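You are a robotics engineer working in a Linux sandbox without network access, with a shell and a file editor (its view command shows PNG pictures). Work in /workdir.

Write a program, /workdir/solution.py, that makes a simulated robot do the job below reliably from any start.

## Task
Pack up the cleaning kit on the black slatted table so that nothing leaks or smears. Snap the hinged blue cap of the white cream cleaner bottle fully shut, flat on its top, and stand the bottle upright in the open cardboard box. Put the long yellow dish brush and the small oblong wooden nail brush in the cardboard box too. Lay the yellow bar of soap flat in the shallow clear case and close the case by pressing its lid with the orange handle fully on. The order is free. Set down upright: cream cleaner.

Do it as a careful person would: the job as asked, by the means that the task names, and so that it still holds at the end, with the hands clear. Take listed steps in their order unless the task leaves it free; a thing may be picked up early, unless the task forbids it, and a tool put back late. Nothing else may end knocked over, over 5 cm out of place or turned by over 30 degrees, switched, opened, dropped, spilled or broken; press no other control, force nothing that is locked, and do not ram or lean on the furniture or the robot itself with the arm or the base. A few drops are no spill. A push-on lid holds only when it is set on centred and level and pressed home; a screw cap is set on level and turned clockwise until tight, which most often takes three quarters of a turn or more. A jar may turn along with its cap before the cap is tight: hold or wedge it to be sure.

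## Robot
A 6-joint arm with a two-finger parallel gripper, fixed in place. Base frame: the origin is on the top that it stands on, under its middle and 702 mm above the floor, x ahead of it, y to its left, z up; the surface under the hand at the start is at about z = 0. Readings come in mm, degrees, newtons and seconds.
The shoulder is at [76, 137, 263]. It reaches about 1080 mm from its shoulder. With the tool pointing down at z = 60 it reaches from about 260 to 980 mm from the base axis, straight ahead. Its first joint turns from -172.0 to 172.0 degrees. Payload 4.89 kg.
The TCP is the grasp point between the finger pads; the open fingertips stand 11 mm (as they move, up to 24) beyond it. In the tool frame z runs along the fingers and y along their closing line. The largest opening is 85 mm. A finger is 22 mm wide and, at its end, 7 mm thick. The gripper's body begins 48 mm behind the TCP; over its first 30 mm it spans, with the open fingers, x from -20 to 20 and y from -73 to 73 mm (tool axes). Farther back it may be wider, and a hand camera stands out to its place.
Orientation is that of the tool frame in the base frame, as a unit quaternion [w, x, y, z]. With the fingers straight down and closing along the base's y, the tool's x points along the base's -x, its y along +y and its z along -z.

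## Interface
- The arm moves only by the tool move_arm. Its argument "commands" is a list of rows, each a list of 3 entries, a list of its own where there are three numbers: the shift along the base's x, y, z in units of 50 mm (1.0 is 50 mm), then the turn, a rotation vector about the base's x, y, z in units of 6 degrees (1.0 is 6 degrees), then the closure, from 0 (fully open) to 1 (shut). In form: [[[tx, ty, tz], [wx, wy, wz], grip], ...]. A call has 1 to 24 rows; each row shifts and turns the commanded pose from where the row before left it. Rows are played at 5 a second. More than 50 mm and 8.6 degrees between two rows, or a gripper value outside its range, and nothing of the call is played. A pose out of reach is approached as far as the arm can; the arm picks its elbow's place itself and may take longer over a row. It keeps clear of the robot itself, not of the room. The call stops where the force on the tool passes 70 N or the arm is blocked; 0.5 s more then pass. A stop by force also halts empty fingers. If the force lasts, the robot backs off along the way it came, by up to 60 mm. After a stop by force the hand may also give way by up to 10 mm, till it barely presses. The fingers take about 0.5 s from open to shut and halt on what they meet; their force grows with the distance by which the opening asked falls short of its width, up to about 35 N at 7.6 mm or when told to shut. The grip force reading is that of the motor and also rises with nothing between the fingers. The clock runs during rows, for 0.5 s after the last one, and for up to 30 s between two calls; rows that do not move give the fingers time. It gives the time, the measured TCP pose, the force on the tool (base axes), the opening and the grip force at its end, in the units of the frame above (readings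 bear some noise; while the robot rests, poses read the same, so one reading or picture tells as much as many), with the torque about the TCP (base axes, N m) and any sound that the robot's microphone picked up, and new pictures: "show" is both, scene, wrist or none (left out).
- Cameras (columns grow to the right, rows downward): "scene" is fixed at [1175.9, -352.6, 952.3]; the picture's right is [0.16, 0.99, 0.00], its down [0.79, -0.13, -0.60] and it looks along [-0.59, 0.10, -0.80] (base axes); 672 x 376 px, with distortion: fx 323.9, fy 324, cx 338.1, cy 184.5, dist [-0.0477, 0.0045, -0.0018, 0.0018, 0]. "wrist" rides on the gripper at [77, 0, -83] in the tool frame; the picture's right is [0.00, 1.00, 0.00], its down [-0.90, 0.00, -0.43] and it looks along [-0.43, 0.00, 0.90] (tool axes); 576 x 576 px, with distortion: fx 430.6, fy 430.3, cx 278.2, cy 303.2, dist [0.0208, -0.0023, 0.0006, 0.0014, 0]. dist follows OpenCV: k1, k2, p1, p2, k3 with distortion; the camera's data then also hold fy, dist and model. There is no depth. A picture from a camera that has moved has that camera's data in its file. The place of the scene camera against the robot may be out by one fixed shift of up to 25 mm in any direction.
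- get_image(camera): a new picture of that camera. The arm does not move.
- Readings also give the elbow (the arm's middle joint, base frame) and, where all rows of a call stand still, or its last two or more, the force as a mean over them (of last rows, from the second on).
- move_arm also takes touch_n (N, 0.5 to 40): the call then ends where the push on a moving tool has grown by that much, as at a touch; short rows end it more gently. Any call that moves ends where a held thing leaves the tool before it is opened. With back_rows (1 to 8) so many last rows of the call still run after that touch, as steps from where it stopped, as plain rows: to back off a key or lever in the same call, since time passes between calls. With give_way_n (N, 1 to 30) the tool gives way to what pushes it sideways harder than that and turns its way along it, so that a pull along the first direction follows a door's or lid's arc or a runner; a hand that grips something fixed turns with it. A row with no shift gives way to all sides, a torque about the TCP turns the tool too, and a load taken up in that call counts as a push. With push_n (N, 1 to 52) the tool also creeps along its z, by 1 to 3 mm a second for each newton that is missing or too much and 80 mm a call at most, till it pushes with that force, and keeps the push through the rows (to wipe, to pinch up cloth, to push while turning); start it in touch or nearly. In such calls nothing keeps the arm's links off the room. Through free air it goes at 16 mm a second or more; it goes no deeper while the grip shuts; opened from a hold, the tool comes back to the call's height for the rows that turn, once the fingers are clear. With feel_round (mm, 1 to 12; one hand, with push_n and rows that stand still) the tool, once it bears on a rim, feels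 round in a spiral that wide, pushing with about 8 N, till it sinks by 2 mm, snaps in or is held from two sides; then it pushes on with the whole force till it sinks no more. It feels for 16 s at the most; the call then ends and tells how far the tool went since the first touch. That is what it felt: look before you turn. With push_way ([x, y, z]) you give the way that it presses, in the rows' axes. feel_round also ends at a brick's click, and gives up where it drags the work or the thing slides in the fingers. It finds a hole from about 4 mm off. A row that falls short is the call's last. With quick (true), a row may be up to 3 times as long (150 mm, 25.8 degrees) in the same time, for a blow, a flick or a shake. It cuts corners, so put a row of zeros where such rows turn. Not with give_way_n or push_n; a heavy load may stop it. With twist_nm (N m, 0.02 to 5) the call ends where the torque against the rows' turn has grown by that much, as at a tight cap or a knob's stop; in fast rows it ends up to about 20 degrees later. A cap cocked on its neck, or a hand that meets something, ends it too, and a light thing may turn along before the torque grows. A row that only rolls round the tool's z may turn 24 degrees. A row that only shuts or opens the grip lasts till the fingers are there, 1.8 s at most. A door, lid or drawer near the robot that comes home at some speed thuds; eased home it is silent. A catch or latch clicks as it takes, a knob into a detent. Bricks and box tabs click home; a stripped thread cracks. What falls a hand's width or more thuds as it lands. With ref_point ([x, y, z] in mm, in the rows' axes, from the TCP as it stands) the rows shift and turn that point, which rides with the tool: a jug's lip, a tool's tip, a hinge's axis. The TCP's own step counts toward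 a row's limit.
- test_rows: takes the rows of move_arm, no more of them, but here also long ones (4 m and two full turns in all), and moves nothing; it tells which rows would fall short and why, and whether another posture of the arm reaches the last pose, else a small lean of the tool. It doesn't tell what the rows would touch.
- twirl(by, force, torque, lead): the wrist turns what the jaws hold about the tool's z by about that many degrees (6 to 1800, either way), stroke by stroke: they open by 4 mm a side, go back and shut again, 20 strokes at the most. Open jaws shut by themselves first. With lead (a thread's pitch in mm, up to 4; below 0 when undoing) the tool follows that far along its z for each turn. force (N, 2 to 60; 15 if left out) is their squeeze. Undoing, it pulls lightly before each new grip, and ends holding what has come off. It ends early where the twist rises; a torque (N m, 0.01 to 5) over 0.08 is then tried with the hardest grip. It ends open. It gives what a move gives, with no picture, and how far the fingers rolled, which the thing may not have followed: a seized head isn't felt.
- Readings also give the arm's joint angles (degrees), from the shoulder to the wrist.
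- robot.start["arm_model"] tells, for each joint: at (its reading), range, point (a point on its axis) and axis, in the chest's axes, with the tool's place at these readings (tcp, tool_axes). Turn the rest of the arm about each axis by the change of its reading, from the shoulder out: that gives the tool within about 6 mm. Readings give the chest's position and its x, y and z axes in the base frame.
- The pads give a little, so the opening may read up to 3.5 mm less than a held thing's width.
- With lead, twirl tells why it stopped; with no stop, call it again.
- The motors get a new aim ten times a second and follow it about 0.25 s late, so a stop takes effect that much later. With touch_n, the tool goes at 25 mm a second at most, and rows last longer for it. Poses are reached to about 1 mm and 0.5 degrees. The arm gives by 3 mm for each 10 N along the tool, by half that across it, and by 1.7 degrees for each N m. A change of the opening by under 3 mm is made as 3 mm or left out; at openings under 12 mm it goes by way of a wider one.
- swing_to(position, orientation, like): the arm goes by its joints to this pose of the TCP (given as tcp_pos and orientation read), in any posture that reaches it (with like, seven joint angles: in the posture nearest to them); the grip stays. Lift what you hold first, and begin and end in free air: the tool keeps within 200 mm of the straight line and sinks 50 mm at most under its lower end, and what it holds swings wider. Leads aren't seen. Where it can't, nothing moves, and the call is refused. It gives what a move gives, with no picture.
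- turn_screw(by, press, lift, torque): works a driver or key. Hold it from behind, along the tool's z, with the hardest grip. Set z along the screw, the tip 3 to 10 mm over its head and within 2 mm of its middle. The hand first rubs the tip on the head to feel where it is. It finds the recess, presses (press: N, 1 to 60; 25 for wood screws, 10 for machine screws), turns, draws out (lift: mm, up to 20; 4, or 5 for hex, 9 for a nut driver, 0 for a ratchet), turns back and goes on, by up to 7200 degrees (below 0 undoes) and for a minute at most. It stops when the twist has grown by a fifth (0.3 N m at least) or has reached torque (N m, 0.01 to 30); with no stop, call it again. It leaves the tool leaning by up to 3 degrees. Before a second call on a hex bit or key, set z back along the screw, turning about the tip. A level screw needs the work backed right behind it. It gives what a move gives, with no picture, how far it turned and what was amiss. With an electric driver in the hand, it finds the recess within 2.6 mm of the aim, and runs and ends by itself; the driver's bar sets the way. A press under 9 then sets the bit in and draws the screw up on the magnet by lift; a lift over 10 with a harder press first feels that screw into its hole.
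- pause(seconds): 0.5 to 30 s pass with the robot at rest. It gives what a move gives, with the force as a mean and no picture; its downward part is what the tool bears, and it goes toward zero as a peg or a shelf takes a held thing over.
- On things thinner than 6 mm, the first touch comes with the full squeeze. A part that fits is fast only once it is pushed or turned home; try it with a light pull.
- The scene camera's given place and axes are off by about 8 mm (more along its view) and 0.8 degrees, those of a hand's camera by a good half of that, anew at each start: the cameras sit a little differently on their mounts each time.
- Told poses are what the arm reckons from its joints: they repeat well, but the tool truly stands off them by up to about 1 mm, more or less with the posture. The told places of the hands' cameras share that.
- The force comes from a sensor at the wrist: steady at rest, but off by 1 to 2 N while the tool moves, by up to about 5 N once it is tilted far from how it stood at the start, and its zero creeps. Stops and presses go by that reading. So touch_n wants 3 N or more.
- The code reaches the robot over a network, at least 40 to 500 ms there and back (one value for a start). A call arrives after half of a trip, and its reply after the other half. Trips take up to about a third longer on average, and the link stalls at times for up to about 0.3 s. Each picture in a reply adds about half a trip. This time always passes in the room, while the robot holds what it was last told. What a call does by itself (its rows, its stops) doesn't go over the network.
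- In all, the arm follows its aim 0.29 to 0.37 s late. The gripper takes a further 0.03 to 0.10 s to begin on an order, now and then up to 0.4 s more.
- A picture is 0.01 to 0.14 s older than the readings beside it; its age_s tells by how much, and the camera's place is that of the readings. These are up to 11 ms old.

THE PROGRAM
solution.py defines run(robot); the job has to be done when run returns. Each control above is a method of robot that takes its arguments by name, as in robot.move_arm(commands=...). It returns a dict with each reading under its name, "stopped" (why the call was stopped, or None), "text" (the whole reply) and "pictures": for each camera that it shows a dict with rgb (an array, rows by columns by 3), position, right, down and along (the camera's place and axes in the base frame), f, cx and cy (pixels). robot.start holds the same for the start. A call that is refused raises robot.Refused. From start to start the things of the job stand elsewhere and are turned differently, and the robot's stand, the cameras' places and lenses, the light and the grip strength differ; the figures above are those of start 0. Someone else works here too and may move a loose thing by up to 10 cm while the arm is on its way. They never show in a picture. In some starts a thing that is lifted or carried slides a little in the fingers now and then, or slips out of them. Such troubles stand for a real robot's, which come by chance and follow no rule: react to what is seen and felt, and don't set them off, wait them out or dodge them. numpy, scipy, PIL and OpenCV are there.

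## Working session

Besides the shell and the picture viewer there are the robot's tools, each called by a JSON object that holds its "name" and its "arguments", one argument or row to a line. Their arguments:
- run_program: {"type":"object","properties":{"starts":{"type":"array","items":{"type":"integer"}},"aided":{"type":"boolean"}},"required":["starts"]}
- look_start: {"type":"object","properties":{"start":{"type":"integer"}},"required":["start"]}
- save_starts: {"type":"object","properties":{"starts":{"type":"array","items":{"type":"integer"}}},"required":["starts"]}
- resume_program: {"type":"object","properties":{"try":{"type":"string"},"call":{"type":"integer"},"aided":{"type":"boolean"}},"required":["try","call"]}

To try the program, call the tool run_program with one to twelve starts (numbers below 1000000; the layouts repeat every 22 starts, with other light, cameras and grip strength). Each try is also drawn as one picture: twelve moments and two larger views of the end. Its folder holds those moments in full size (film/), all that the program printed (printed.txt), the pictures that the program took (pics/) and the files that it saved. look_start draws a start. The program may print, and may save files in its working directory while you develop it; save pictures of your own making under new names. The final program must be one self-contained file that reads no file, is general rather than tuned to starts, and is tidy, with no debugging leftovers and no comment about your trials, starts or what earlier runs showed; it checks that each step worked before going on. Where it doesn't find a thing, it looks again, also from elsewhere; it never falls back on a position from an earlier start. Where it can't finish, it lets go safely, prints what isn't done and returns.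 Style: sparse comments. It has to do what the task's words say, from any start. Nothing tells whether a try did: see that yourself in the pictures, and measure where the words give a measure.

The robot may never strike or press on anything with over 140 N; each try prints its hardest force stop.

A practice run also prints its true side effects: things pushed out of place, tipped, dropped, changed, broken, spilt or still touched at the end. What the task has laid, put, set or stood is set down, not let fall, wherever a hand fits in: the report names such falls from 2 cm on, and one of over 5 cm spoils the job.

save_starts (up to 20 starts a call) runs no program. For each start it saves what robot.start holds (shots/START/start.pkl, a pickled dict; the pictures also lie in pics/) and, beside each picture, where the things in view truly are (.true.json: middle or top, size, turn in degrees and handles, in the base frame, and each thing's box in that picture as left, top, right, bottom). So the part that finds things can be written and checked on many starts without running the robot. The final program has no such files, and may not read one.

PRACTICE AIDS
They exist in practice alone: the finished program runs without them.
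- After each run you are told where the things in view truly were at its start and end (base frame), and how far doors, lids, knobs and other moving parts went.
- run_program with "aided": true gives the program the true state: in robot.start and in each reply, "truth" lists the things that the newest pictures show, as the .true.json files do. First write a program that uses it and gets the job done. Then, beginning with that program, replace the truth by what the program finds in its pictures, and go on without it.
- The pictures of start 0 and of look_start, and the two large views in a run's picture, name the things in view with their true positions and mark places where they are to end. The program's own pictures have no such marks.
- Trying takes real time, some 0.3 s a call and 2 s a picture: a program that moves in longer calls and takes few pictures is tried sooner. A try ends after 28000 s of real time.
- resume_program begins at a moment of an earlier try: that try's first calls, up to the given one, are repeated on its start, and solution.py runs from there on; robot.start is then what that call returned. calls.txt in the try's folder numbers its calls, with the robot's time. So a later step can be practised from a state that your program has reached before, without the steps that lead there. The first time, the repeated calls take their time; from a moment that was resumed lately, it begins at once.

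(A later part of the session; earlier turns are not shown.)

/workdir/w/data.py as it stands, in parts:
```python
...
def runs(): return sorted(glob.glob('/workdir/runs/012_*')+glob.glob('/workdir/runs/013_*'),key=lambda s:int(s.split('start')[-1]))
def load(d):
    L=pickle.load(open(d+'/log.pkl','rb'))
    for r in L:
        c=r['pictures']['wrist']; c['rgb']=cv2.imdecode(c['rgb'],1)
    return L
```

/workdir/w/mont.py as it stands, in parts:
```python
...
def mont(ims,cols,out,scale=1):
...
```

View /workdir/w/a.png

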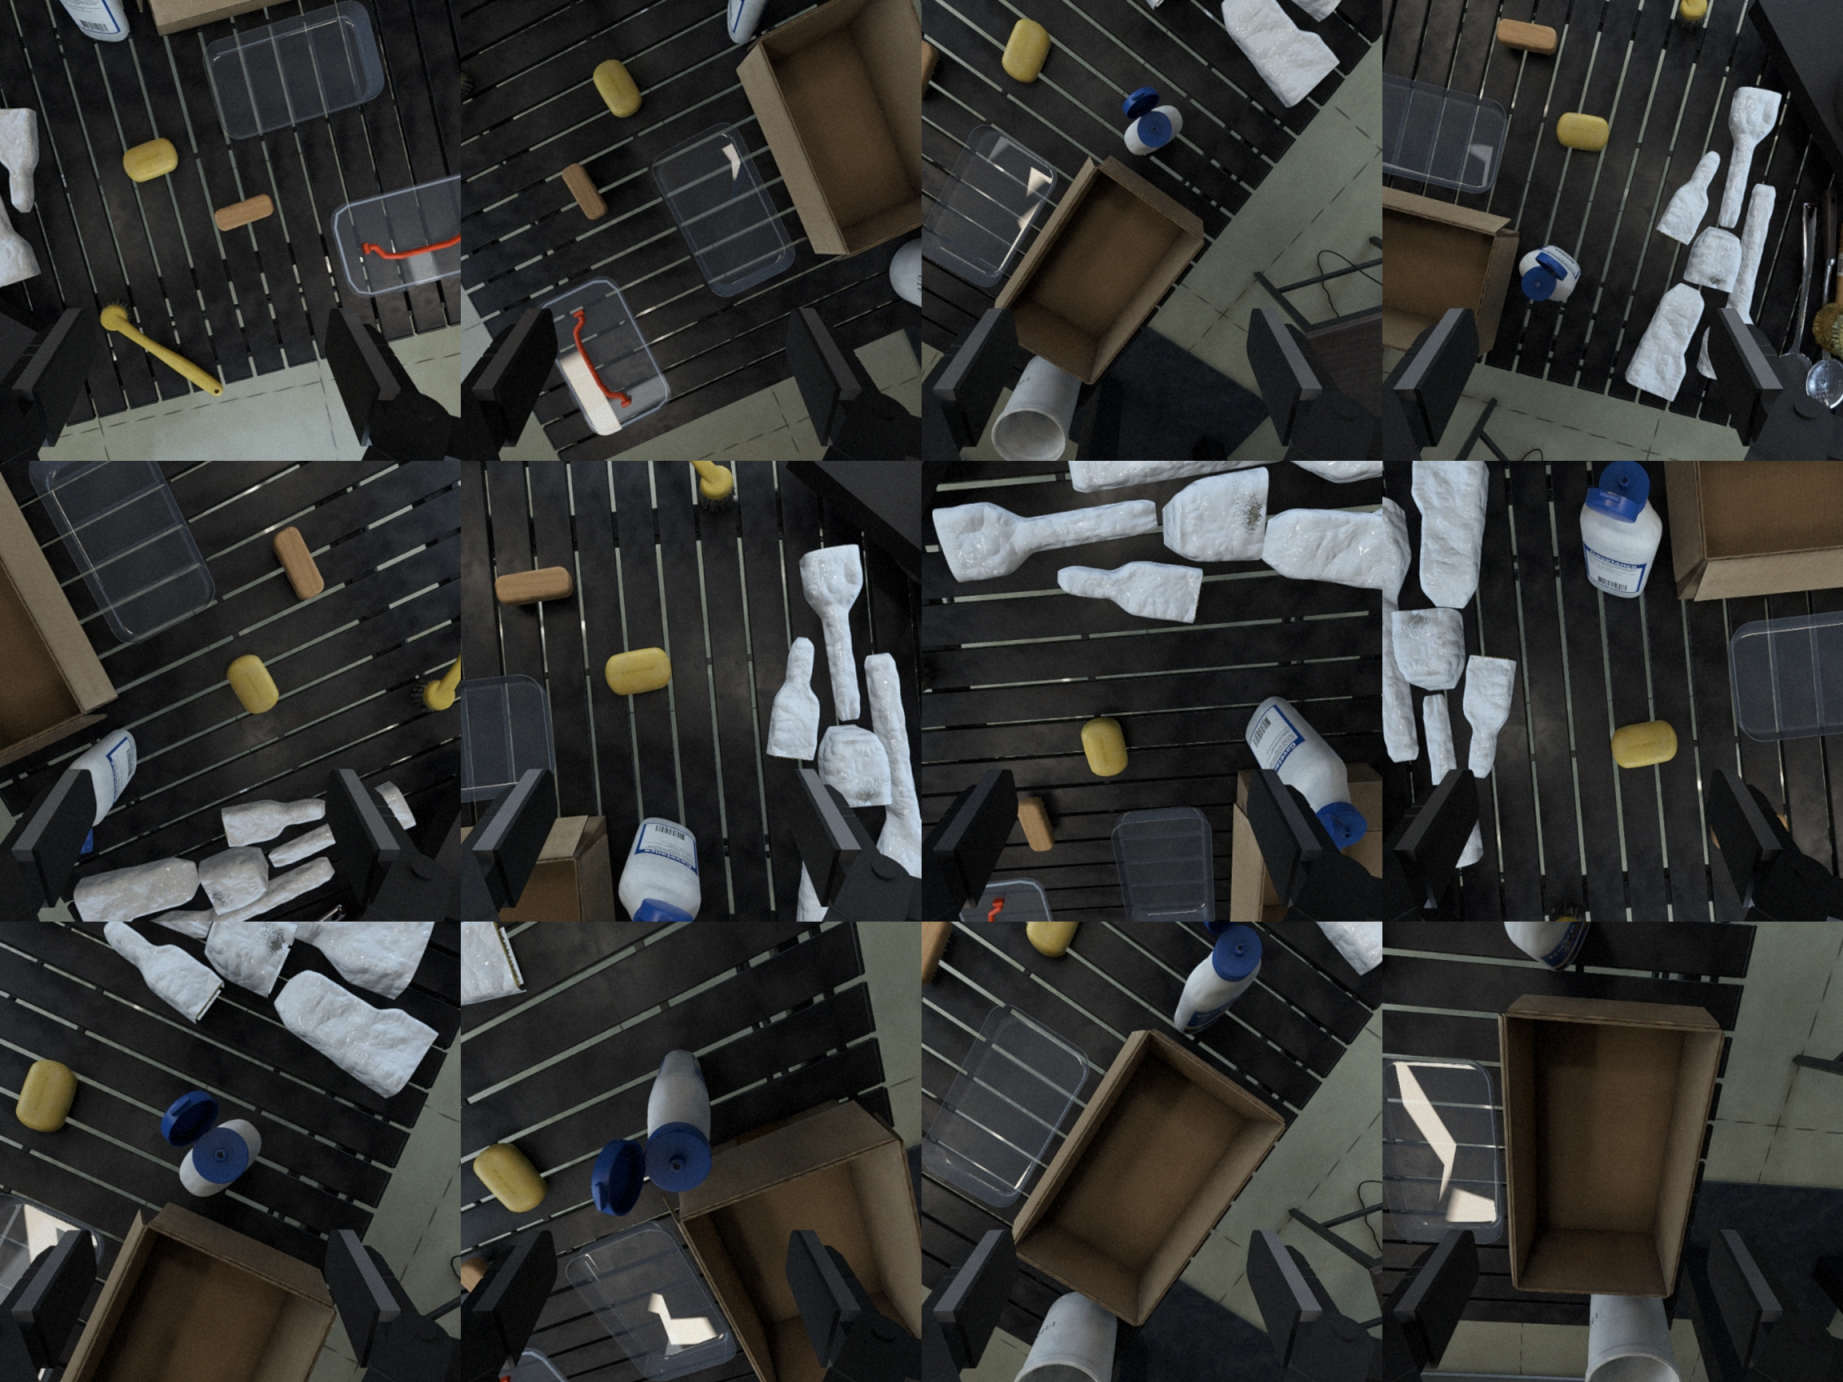

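```bash
cd /workdir && ls && ls w && cat w/p1.py
```

```text
pics
runs
shots
solution.py
start0
w
a.png
b.png
c.png
cam.py
collect.py
data.py
lib0.py
m0.png
m12.png
mont.py
mw0.png
p1.py
tab.py
"""Packs up the cleaning kit with the wrist camera, touch and sound.

Lengths are in mm, angles in degrees, forces in N, all in the base frame.
A pose is [x, y, z, yaw, pitch, roll]; with all angles 0 the fingers point down.
"""
import itertools
import math

import cv2
import numpy as np
from scipy.optimize import least_squares, minimize
from scipy.spatial.transform import Rotation

UP = np.array([0.0, 0.0, 1.0])
DOWN = np.diag([-1.0, 1.0, -1.0])
SHOULDER = np.array([60.0, 0.0, 263.0])
UPPER_ARM, FOREARM, SIDE_STEP, WRIST_LINK, HAND = 425.0, 392.0, 134.0, 100.0, 242.0
CAMERA_AT = np.array([77.0, 0.0, -83.0])
CAMERA_TILT = 25.5


class Setback(Exception):
    """A step did not work out and may be tried again."""


# ---------------------------------------------------------------- geometry

def heading(yaw):
    return np.array([math.cos(math.radians(yaw)), math.sin(math.radians(yaw)), 0.0])


def bearing(v):
    return math.degrees(math.atan2(v[1], v[0]))


def wrap(angle, period=360.0):
    return (angle + period / 2) % period - period / 2


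def apart(a, b):
    return math.hypot(a[0] - b[0], a[1] - b[1])


def turned(yaw, pitch=0.0, roll=0.0):
    return Rotation.from_euler("ZYX", [yaw, pitch, roll], degrees=True).as_matrix()


def tool_axes(poses):
    return Rotation.from_euler("ZYX", np.asarray(poses, float)[..., 3:], degrees=True).as_matrix() @ DOWN


def make_pose(point, yaw, pitch=0.0, roll=0.0):
    """The pose, with its yaw on the turn of the last joint that is in range."""
    pose = np.array([*point, yaw, pitch, roll], float)
    arm = posture(pose[None])
    pose[3] += 360 * round((arm["first"][0] - arm["last"][0] - yaw) / 360)
    return pose


def pose_from_axes(point, axes):
    return make_pose(point, *Rotation.from_matrix(axes @ DOWN).as_euler("ZYX", degrees=True))


def shifted(pose, by):
    return pose + np.array([*by, 0, 0, 0], float)


def at_height(pose, z):
    return shifted(pose, [0, 0, z - pose[2]])


def posture(poses):
    """Elbow-up inverse kinematics; slack is how far the poses lie inside the arm's reach."""
    axes = tool_axes(poses)
    z = axes[:, :, 2]
    wrist = poses[:, :3] - HAND * z
    out = wrist - SHOULDER
    radius = np.maximum(np.hypot(out[:, 0], out[:, 1]), SIDE_STEP)
    first = np.arctan2(out[:, 1], out[:, 0]) - np.arcsin(SIDE_STEP / radius)
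    ahead = np.stack([np.cos(first), np.sin(first), 0 * first], 1)
    left = np.cross(UP, ahead)
    link = np.cross(left, z)
    swing = np.linalg.norm(link, axis=1)
    link /= np.maximum(swing, 1e-6)[:, None]
    knuckle = wrist + WRIST_LINK * link
    s, h = ((knuckle - SHOULDER) * ahead).sum(1), knuckle[:, 2] - SHOULDER[2]
    span = np.hypot(s, h)
    rise = np.arctan2(h, s) + np.arccos(np.clip(
        (span ** 2 + UPPER_ARM ** 2 - FOREARM ** 2) / (2 * span * UPPER_ARM + 1e-6), -1, 1))
    elbow = SHOULDER + UPPER_ARM * (ahead * np.cos(rise)[:, None] + UP * np.sin(rise)[:, None])
    x = axes[:, :, 0]
    last = np.degrees(np.arctan2((np.cross(link, x) * z).sum(1), (link * x).sum(1)))
    slack = np.min([UPPER_ARM + FOREARM - 6 - span, s - 125, 3 * (169 - abs(last)), 300 * (swing - 0.3)], 0)
    return dict(axes=axes, wrist=wrist, knuckle=knuckle, fore=knuckle - SIDE_STEP * left, elbow=elbow,
                first=np.degrees(first), last=last, slack=slack)


def between(a, b, shares):
    """Poses from a to b; long ways go round the base."""
    shares = np.asarray(shares, float)
    poses = a + (b - a) * shares[:, None]
    if apart(a, b) > 150:
        ra, rb = apart(a, SHOULDER), apart(b, SHOULDER)
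        ta, tb = bearing(a[:3] - SHOULDER), bearing(b[:3] - SHOULDER)
        r, t = ra + (rb - ra) * shares, np.radians(ta + (tb - ta) * shares)
        poses[:, 0], poses[:, 1] = SHOULDER[0] + r * np.cos(t), SHOULDER[1] + r * np.sin(t)
    return poses


def sampled(waypoints, step=20.0):
    parts = [np.array(waypoints[:1])]
    for a, b in zip(waypoints, waypoints[1:]):
        n = 1 + int(max(np.linalg.norm(b[:3] - a[:3]), 2.5 * np.abs(b[3:] - a[3:]).max()) / step)
        parts.append(between(a, b, np.arange(1, n + 1) / n))
    return np.concatenate(parts)


def fingertip(opening):
    """How far the fingertips stand beyond the TCP."""
    return float(np.interp(opening, [0, 17, 38, 60, 85], [24.1, 24.4, 22.7, 19.0, 11.0]))


def hand_balls(opening):
    """Balls [x, y, z, radius] in the tool frame that cover the gripper and its camera."""
    half, tip = opening / 2, fingertip(opening)
    balls = [[0, 0, z, 39] for z in range(-240, -90, 30)]
    balls += [[0, 0, -70, 24], [80, 0, -92, 22], [80, 0, -114, 22], [50, 0, -120, 16], [-42, 0, -85, 22]]
    for side in (-1, 1):
        balls += [[x, side * (half + 3), tip - back, 5] for x in (-7, 7) for back in (5, 15, 27)]
        balls += [[0, side * y, z, 19] for y, z in ((half + 12, tip - 48), (half / 2 + 34, tip - 68), (48, -72))]
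    return np.array(balls, float)


def block(centre, yaw, size, bottom, top):
    """An upright obstacle: [x, y, z, yaw, half length, half width, half height]."""
    return [centre[0], centre[1], (bottom + top) / 2, yaw, size[0] / 2, size[1] / 2, (top - bottom) / 2]


STAND = [block((10, -35), 0, (276, 352), 62, 102), block((-90, -168), 0, (56, 56), 100, 1400),
         block((60, 0), 0, (150, 150), 0, 330)]


def gaps(points, radii, blocks):
    """Least distance from the balls (poses x balls x 3) to the blocks, for each pose."""
    least = np.full(len(points), 1e3)
    for x, y, z, yaw, *half in blocks:
        q = np.abs((points - [x, y, z]) @ turned(yaw)) - half
        distance = np.linalg.norm(np.maximum(q, 0), axis=2) + np.minimum(q.max(2), 0)
        least = np.minimum(least, (distance - radii).min(1))
    return least


def clearance(poses, balls, blocks):
    """Room left around the arm and the given tool-frame balls; negative also when out of reach."""
    poses = np.atleast_2d(poses)
    arm = posture(poses)
    links = [arm[a] + (arm[b] - arm[a]) * t
             for a, b, n in (("wrist", "knuckle", 3), ("knuckle", "fore", 4), ("fore", "elbow", 9))
             for t in np.arange(1, n + 1) / n]
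    points = np.concatenate([poses[:, None, :3] + balls[:, :3] @ arm["axes"].transpose(0, 2, 1),
                             np.stack(links, 1)], 1)
    room = gaps(points, np.concatenate([balls[:, 3], np.full(len(links), 43.0)]), blocks)
    return np.where(arm["slack"] < 0, np.minimum(room, arm["slack"] - 20), room)


def drawn_in(pose):
    """The pose, moved along the line to the base just as far as the arm's reach asks."""
    out = heading(bearing(pose[:3] - SHOULDER)) * (1 if apart(pose, SHOULDER) > 550 else -1)
    tries = np.array([shifted(pose, -out * d) for d in range(0, 400, 10)])
    return tries[np.argmax(posture(tries)["slack"] > 3)]


def route(start, goal, balls, blocks, lowest=0.0, margin=25.0):
    """The lowest way up, across and down that keeps the margin, else the roomiest, with its room."""
    need = min(margin, clearance(np.array([start, goal]), balls, blocks).min() - 2)
    best = None
    for height, inward in itertools.product([0, 40, 80, 130, 180, 240, 300, 360], [0, 60]):
        ends = [at_height(p, max(p[2], lowest + height)) for p in (start, goal)]
        ends = [drawn_in(shifted(p, -inward * heading(bearing(p[:3] - SHOULDER)))) if apart(p, SHOULDER) > 600
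                else drawn_in(p) for p in ends]
        way = [p for p, o in zip(ends, (start, goal)) if np.abs(p - o).max() > 0.1] + [goal]
        room = clearance(sampled([start] + way), balls, blocks).min()
        if room >= need:
            return way, room
        if best is None or room > best[1] + 2:
            best = way, room
    return best


# ---------------------------------------------------------------- motion

class Arm:
    def __init__(self, robot):
        self.robot = robot
        self.closure = 0.0
        self.sounds = ""
        self.read(robot.start)

    def read(self, reply):
        self.reply = reply
        w, x, y, z = reply["orientation"]
        self.axes = Rotation.from_quat([x, y, z, w]).as_matrix()
        self.pose = pose_from_axes(reply["tcp_pos"], self.axes)
        self.point = self.pose[:3]
        self.opening = reply["opening"]
        self.stopped = reply["stopped"]
        self.sounds += "".join(line for line in reply["text"].split("\n") if line.startswith("heard"))

    def play(self, steps, **options):
        """Plays steps [shift in mm, turn in degrees] until one of them is stopped."""
        rows = [[[float(v) / 50 for v in s[:3]], [float(v) / 6 for v in s[3:]], self.closure] for s in steps]
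        show = options.pop("show", None)
        while rows:
            now, rows = rows[:24], rows[24:]
            if show and not rows:
                options["show"] = show
            self.read(self.robot.move_arm(commands=now, **options))
            if self.stopped:
                return False
        return True

    def steps(self, waypoints, speed, ease):
        poses = [self.pose]
        for goal in waypoints:
            start = poses[-1]
            line = between(start, goal, np.linspace(0, 1, 9))
            length = 8 * np.linalg.norm(np.diff(line[:, :3], axis=0), axis=1).max()
            n = max(1, math.ceil(max(length, 5.8 * np.abs(goal[3:] - start[3:]).sum()) / speed))
            pace = [0.3, 0.7] + [1.0] * (n - 2) + [0.7, 0.3] if ease and n > 1 else [1.0] * n
            poses += list(between(start, goal, np.cumsum(pace) / sum(pace)))
        poses = np.array(poses)
        axes = tool_axes(poses)
        turns = Rotation.from_matrix(axes[1:] @ axes[:-1].transpose(0, 2, 1)).as_rotvec(degrees=True)
        return list(np.hstack([np.diff(poses[:, :3], axis=0), turns]))

    def move(self, *waypoints, speed=47.0, rest=0, **options):
        """Goes through the poses at up to `speed` mm a row; a stop on the way is a setback."""
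        steps = self.steps(waypoints, speed, ease=speed > 10) + [np.zeros(6)] * rest
        if not self.play(steps, **options):
            raise Setback(self.stopped)

    def settle(self, pose):
        """Takes out what is left between the pose reached and the pose wanted."""
        for _ in range(3):
            if np.linalg.norm(pose[:3] - self.point) < 0.5 and np.abs(pose[3:] - self.pose[3:]).max() < 0.25:
                break
            self.move(pose, speed=5.0, rest=1)

    def feel(self, *waypoints, force=3.0, speed=2.0):
        """Creeps through the poses and tells whether it touched something."""
        if self.play(self.steps(waypoints, speed, ease=False), touch_n=force):
            return False
        if "force" not in self.stopped:
            raise Setback(self.stopped)
        return True

    def set_opening(self, width):
        self.closure = float(np.interp(width, [0, 17.2, 25.6, 37.9, 60.1, 85.3], [1, 0.8, 0.7, 0.55, 0.3, 0]))
        self.play([np.zeros(6)] * 2)

    def force(self):
        """The mean force on the resting tool."""
        self.play([np.zeros(6)] * 3)
        return np.array(self.reply.get("mean force", self.reply["wrist_force"]), float)
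```

```bash
cd /workdir && cat w/collect.py w/data.py w/cam.py w/mont.py && ls runs runs/013_start2 | head -80
```

```text
import pickle
def view_pose(at,dist,yaw,pitch):
    R=tool_axes([0,0,0,yaw,pitch,0]); t=math.radians(CAMERA_TILT)
    c=np.array(at,float)-R@np.array([-math.sin(t),0,math.cos(t)])*dist
    return make_pose(c-R@CAMERA_AT,yaw,pitch)
def run(robot):
    a=Arm(robot); T={}; log=[]
    def upd(r):
        for t in r.get('truth',[]):
            if 'centre' in t:
                o=T.get(t['name'])
                if o and np.linalg.norm(np.subtract(o['centre'],t['centre']))>5: print('MOVED',t['name'],o['centre'],t['centre'],o.get('yaw'),t.get('yaw'),r['time_s'],r['tcp_pos'])
                T[t['name']]=t
    upd(robot.start)
    def blocks():
        B=list(STAND)
        if 'cream cleaner' in T: B.append(block(T['cream cleaner']['centre'],0,(90,90),0,250))
        if 'dispatch carton' in T: B.append(block(T['dispatch carton']['centre'],T['dispatch carton']['yaw'],(350,230),0,130))
        return B
    def go(p,tag):
        w,room=route(a.pose,p,hand_balls(85),blocks(),150)
        if room<5: print('skip',tag,p.round(),room); return
        try: a.move(*w,rest=1,show='wrist')
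        except Setback as e: print('setback',tag,e); return
        r=a.reply; upd(r); r['tag']=tag; r['T']=dict(T)
        c=r['pictures']['wrist']; c['rgb']=cv2.imencode('.png',c['rgb'])[1]; r.pop('wrist',None); log.append(r)
    def look(at,dist,yaw,pitch,tag):
        at=np.array(at,float); out=heading(bearing(at-SHOULDER))
        for back in range(0,300,20):
            p=view_pose(at-out*back,dist,yaw,pitch)
            if posture(p[None])['slack'][0]>5: return go(p,tag)
        print('unreach',tag)
    look([380,-370,0],580,-150,22,'s')
    look([680,-450,0],600,-70,18,'s')
    look([800,-80,0],640,-10,8,'s')
    look([520,-20,0],600,60,22,'s')
    look([480,-150,0],520,110,15,'s')
    look([450,-130,0],470,40,25,'s')
    look([450,-130,0],470,-50,0,'s')
    look([450,-130,0],470,-140,25,'s')
    b=T['cream cleaner']; c=[*b['centre'][:2],207]
    look(np.add(c,[8,-8,0]),230,-20,25.5,'bottle')
    go(make_pose([c[0],c[1],295],wrap(b['yaw'],180)),'bottle2')
    b=T['dispatch carton']; az=bearing(b['centre'])
    look([*b['centre'][:2],100],430,az,15,'box')
    look([*b['centre'][:2],100],380,az-30,0,'box')
    for n in ('nail brush','bar of soap','dish brush'):
        b=T[n]; az=bearing(b['centre']); yaw=az+wrap(b['yaw']-az,180)
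        look(b['centre'],340,yaw,20,n)
        go(make_pose([*b['centre'][:2],115],yaw),n+'2')
    b=T['clear case']; az=bearing(b['centre']); yaw=az+wrap(b['yaw']-az,180)
    for dy,pitch,d in ((0,18,320),(-90,25,320),(90,25,320)):
        look([*b['centre'][:2],34],d,yaw+dy,pitch,'case')
    g=T['clear case lid']['centre'] if 'clear case lid' in T else [620,-580,0]
    look(g,330,-45,15,'lid')
    b=T['clear case lid']; az=bearing(b['centre']); yaw=az+wrap(b['yaw']-az,180)
    for dy,pitch,d in ((-90,20,300),(90,20,300)):
        look([*b['centre'][:2],10],d,yaw+dy,pitch,'lid')
    print(T['clear case lid'],T['case handle'])
    pickle.dump(log,open('log.pkl','wb'))
import pickle,glob,cv2,numpy as np
def runs(): return sorted(glob.glob('/workdir/runs/012_*')+glob.glob('/workdir/runs/013_*'),key=lambda s:int(s.split('start')[-1]))
def load(d):
    L=pickle.load(open(d+'/log.pkl','rb'))
    for r in L:
        c=r['pictures']['wrist']; c['rgb']=cv2.imdecode(c['rgb'],1)
    return L
import numpy as np,cv2
def proj(c,P):
    P=np.atleast_2d(np.asarray(P,float))-c['position']
    x=P@c['right'];y=P@c['down'];z=P@c['along'];x=x/z;y=y/z
    k1,k2,p1,p2,k3=c['dist'];r=x*x+y*y;g=1+k1*r+k2*r*r+k3*r**3
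    return np.stack([c['cx']+c['f']*(x*g+2*p1*x*y+p2*(r+2*x*x)),c['cy']+c['fy']*(y*g+p1*(r+2*y*y)+2*p2*x*y)],-1)
def ray(c,uv):
    K=np.array([[c['f'],0,c['cx']],[0,c['fy'],c['cy']],[0,0,1]])
    n=cv2.undistortPoints(np.asarray(uv,float).reshape(-1,1,2),K,np.array(c['dist'])).reshape(-1,2)
    return n[:,:1]*c['right']+n[:,1:]*c['down']+c['along']
def onz(c,uv,z):
    d=ray(c,uv); return c['position']+d*((z-c['position'][2])/d[:,2])[:,None]
def loadpic(f):
    import json
    c={k:(np.array(v) if isinstance(v,list) else v) for k,v in json.load(open(f.replace('.png','.json'))).items()}
    c['rgb']=cv2.imread(f)[...,::-1].copy(); return c
import cv2,numpy as np,sys
def mont(ims,cols,out,scale=1):
    h=max(i.shape[0] for i in ims);w=max(i.shape[1] for i in ims)
    rows=(len(ims)+cols-1)//cols
    M=np.zeros((rows*h,cols*w,3),np.uint8)
    for k,i in enumerate(ims):
        M[(k//cols)*h:(k//cols)*h+i.shape[0],(k%cols)*w:(k%cols)*w+i.shape[1]]=i
    if scale!=1: M=cv2.resize(M,None,fx=scale,fy=scale,interpolation=cv2.INTER_AREA if scale<1 else cv2.INTER_CUBIC)
    cv2.imwrite(out,M)
runs:
003_start0
004_start0
005_start0
006_start0
007_start0
008_start0
009_start0
010_start0
011_start17
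012_start1
012_start13
013_start11
013_start14
013_start17
013_start18
013_start19
013_start2
013_start3
013_start5
013_start8
013_start9

runs/013_start2:
calls.txt
film
film.png
log.pkl
pics
printed.txt
solution.py
```

```bash
cd /workdir/w && python -c "
from data import *; from mont import mont
L=load(runs()[1])
print([r['tag'] for r in L]); print(L[0].keys()); print({k:(v if k!='rgb' else v.shape) for k,v in L[0]['pictures']['wrist'].items()})
for k,v in L[-1]['T'].items(): print(k,v)
mont([r['pictures']['wrist']['rgb'][...,::-1] for r in L],6,'a.png',0.55)
"
```

```text
['s', 's', 's', 's', 's', 's', 's', 's', 'bottle', 'bottle2', 'box', 'box', 'nail brush', 'nail brush2', 'bar of soap', 'bar of soap2', 'dish brush', 'dish brush2', 'case', 'case', 'case', 'lid', 'lid', 'lid']
dict_keys(['stopped', 'text', 'time_s', 'tcp_pos', 'orientation', 'wrist_force', 'mean force', 'ft_torque', 'opening', 'grasp_force', 'joint angles', 'elbow', "joints allow a turn about the tool's z of", 'chest position', 'chest axes', 'truth', 'pictures', 'tag', 'T'])
{'position': array([ 410. , -351.8,  578.7]), 'right': array([ 0.497 , -0.8677,  0.0031]), 'down': array([-0.8664, -0.4961,  0.0573]), 'along': array([-0.0482, -0.0312, -0.9983]), 'f': 430.6, 'cx': 278.2, 'cy': 303.2, 'fy': 430.3, 'dist': array([ 0.0208, -0.0023,  0.0006,  0.0014,  0.    ]), 'model': 'radial', 'age_s': 0.122, 'rgb': (576, 576, 3)}
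cream cleaner flip lid {'name': 'cream cleaner flip lid', 'centre': [494.0, 4.0, 224.0], 'handles': [[496.0, 1.0, 246.0]], 'moves': 'turns', 'axis': [0.74, 0.67, 0.0], 'pivot': [486.0, 12.0, 207.0], 'now': 110.0, 'shut_open': [0.0, 150.0]}
cream cleaner {'name': 'cream cleaner', 'centre': [473.0, 26.0, 103.0], 'size': [80.0, 46.0, 205.0], 'yaw': -138.0, 'tilt': 0, 'foot_top_z': [0.0, 205.0]}
dish brush {'name': 'dish brush', 'centre': [189.0, -276.0, 20.0], 'size': [250.0, 50.0, 39.0], 'yaw': -82.0, 'tilt': 0, 'foot_top_z': [0.0, 39.0], 'handles': [[180.0, -212.0, 13.0]]}
dispatch carton {'name': 'dispatch carton', 'centre': [783.0, -37.0, 65.0], 'size': [348.0, 227.0, 130.0], 'yaw': 134.0, 'tilt': 0, 'foot_top_z': [0.0, 130.0]}
nail brush {'name': 'nail brush', 'centre': [378.0, -526.0, 17.0], 'size': [95.0, 36.0, 34.0], 'yaw': 47.0, 'tilt': 0, 'foot_top_z': [0.0, 34.0]}
bar of soap {'name': 'bar of soap', 'centre': [477.0, -266.0, 15.0], 'size': [87.0, 57.0, 30.0], 'yaw': 131.0, 'tilt': 0, 'foot_top_z': [0.0, 30.0]}
clear case {'name': 'clear case', 'centre': [714.0, -324.0, 17.0], 'size': [265.0, 155.0, 34.0], 'yaw': -29.0, 'tilt': 0, 'foot_top_z': [0.0, 34.0]}
flat brush sleeve {'name': 'flat brush sleeve', 'centre': [338.0, 55.0, 8.0], 'corners': [[388.0, 124.0, 0.0], [263.0, 15.0, 2.0], [270.0, 4.0, 2.0], [421.0, 74.0, 11.0]], 'top_z': 23.0}
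laundry brush {'name': 'laundry brush', 'centre': [363.0, 167.0, 36.0], 'size': [80.0, 64.0, 24.0], 'yaw': 50.0, 'tilt': 0, 'foot_top_z': [24.0, 48.0]}
flat brush {'name': 'flat brush', 'centre': [340.0, 57.0, 13.0], 'size': [146.0, 49.0, 9.0], 'yaw': 34.0, 'tilt': 2, 'foot_top_z': [6.0, 20.0]}
sauce ladle sleeve {'name': 'sauce ladle sleeve', 'centre': [236.0, 45.0, 7.0], 'corners': [[321.0, 125.0, 1.0], [303.0, 140.0, 1.0], [135.0, -14.0, 11.0], [189.0, -62.0, 0.0]], 'top_z': 33.0}
laundry brush sleeve {'name': 'laundry brush sleeve', 'centre': [362.0, 165.0, 16.0], 'corners': [[424.0, 170.0, 26.0], [366.0, 228.0, 26.0], [313.0, 141.0, 2.0], [338.0, 116.0, 2.0]], 'top_z': 53.0}
ladle sleeve {'name': 'ladle sleeve', 'centre': [334.0, 231.0, 9.0], 'corners': [[481.0, 324.0, 24.0], [409.0, 388.0, 12.0], [208.0, 113.0, 2.0], [230.0, 93.0, 2.0]], 'top_z': 40.0}
shoe brush sleeve {'name': 'shoe brush sleeve', 'centre': [498.0, 249.0, 12.0], 'corners': [[545.0, 340.0, 12.0], [409.0, 208.0, 2.0], [431.0, 177.0, 2.0], [597.0, 267.0, 23.0]], 'top_z': 40.0}
case handle {'name': 'case handle', 'centre': [555.0, -591.0, 15.0], 'handles': [[549.0, -597.0, 16.0]], 'moves': 'turns', 'axis': [-0.71, 0.71, 0.0], 'pivot': [567.0, -579.0, 14.0], 'now': -0.0, 'shut_open': [0.0, 180.0]}
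clear case lid {'name': 'clear case lid', 'centre': [565.0, -580.0, 7.0], 'size': [274.0, 168.0, 26.0], 'yaw': -45.0, 'tilt': 4, 'foot_top_z': [-13.0, 26.0]}
utensil crock {'name': 'utensil crock', 'centre': [1047.0, -240.0, 80.0], 'size': [125.0, 122.0, 160.0], 'yaw': -45.0, 'tilt': 0, 'foot_top_z': [0.0, 160.0]}
```

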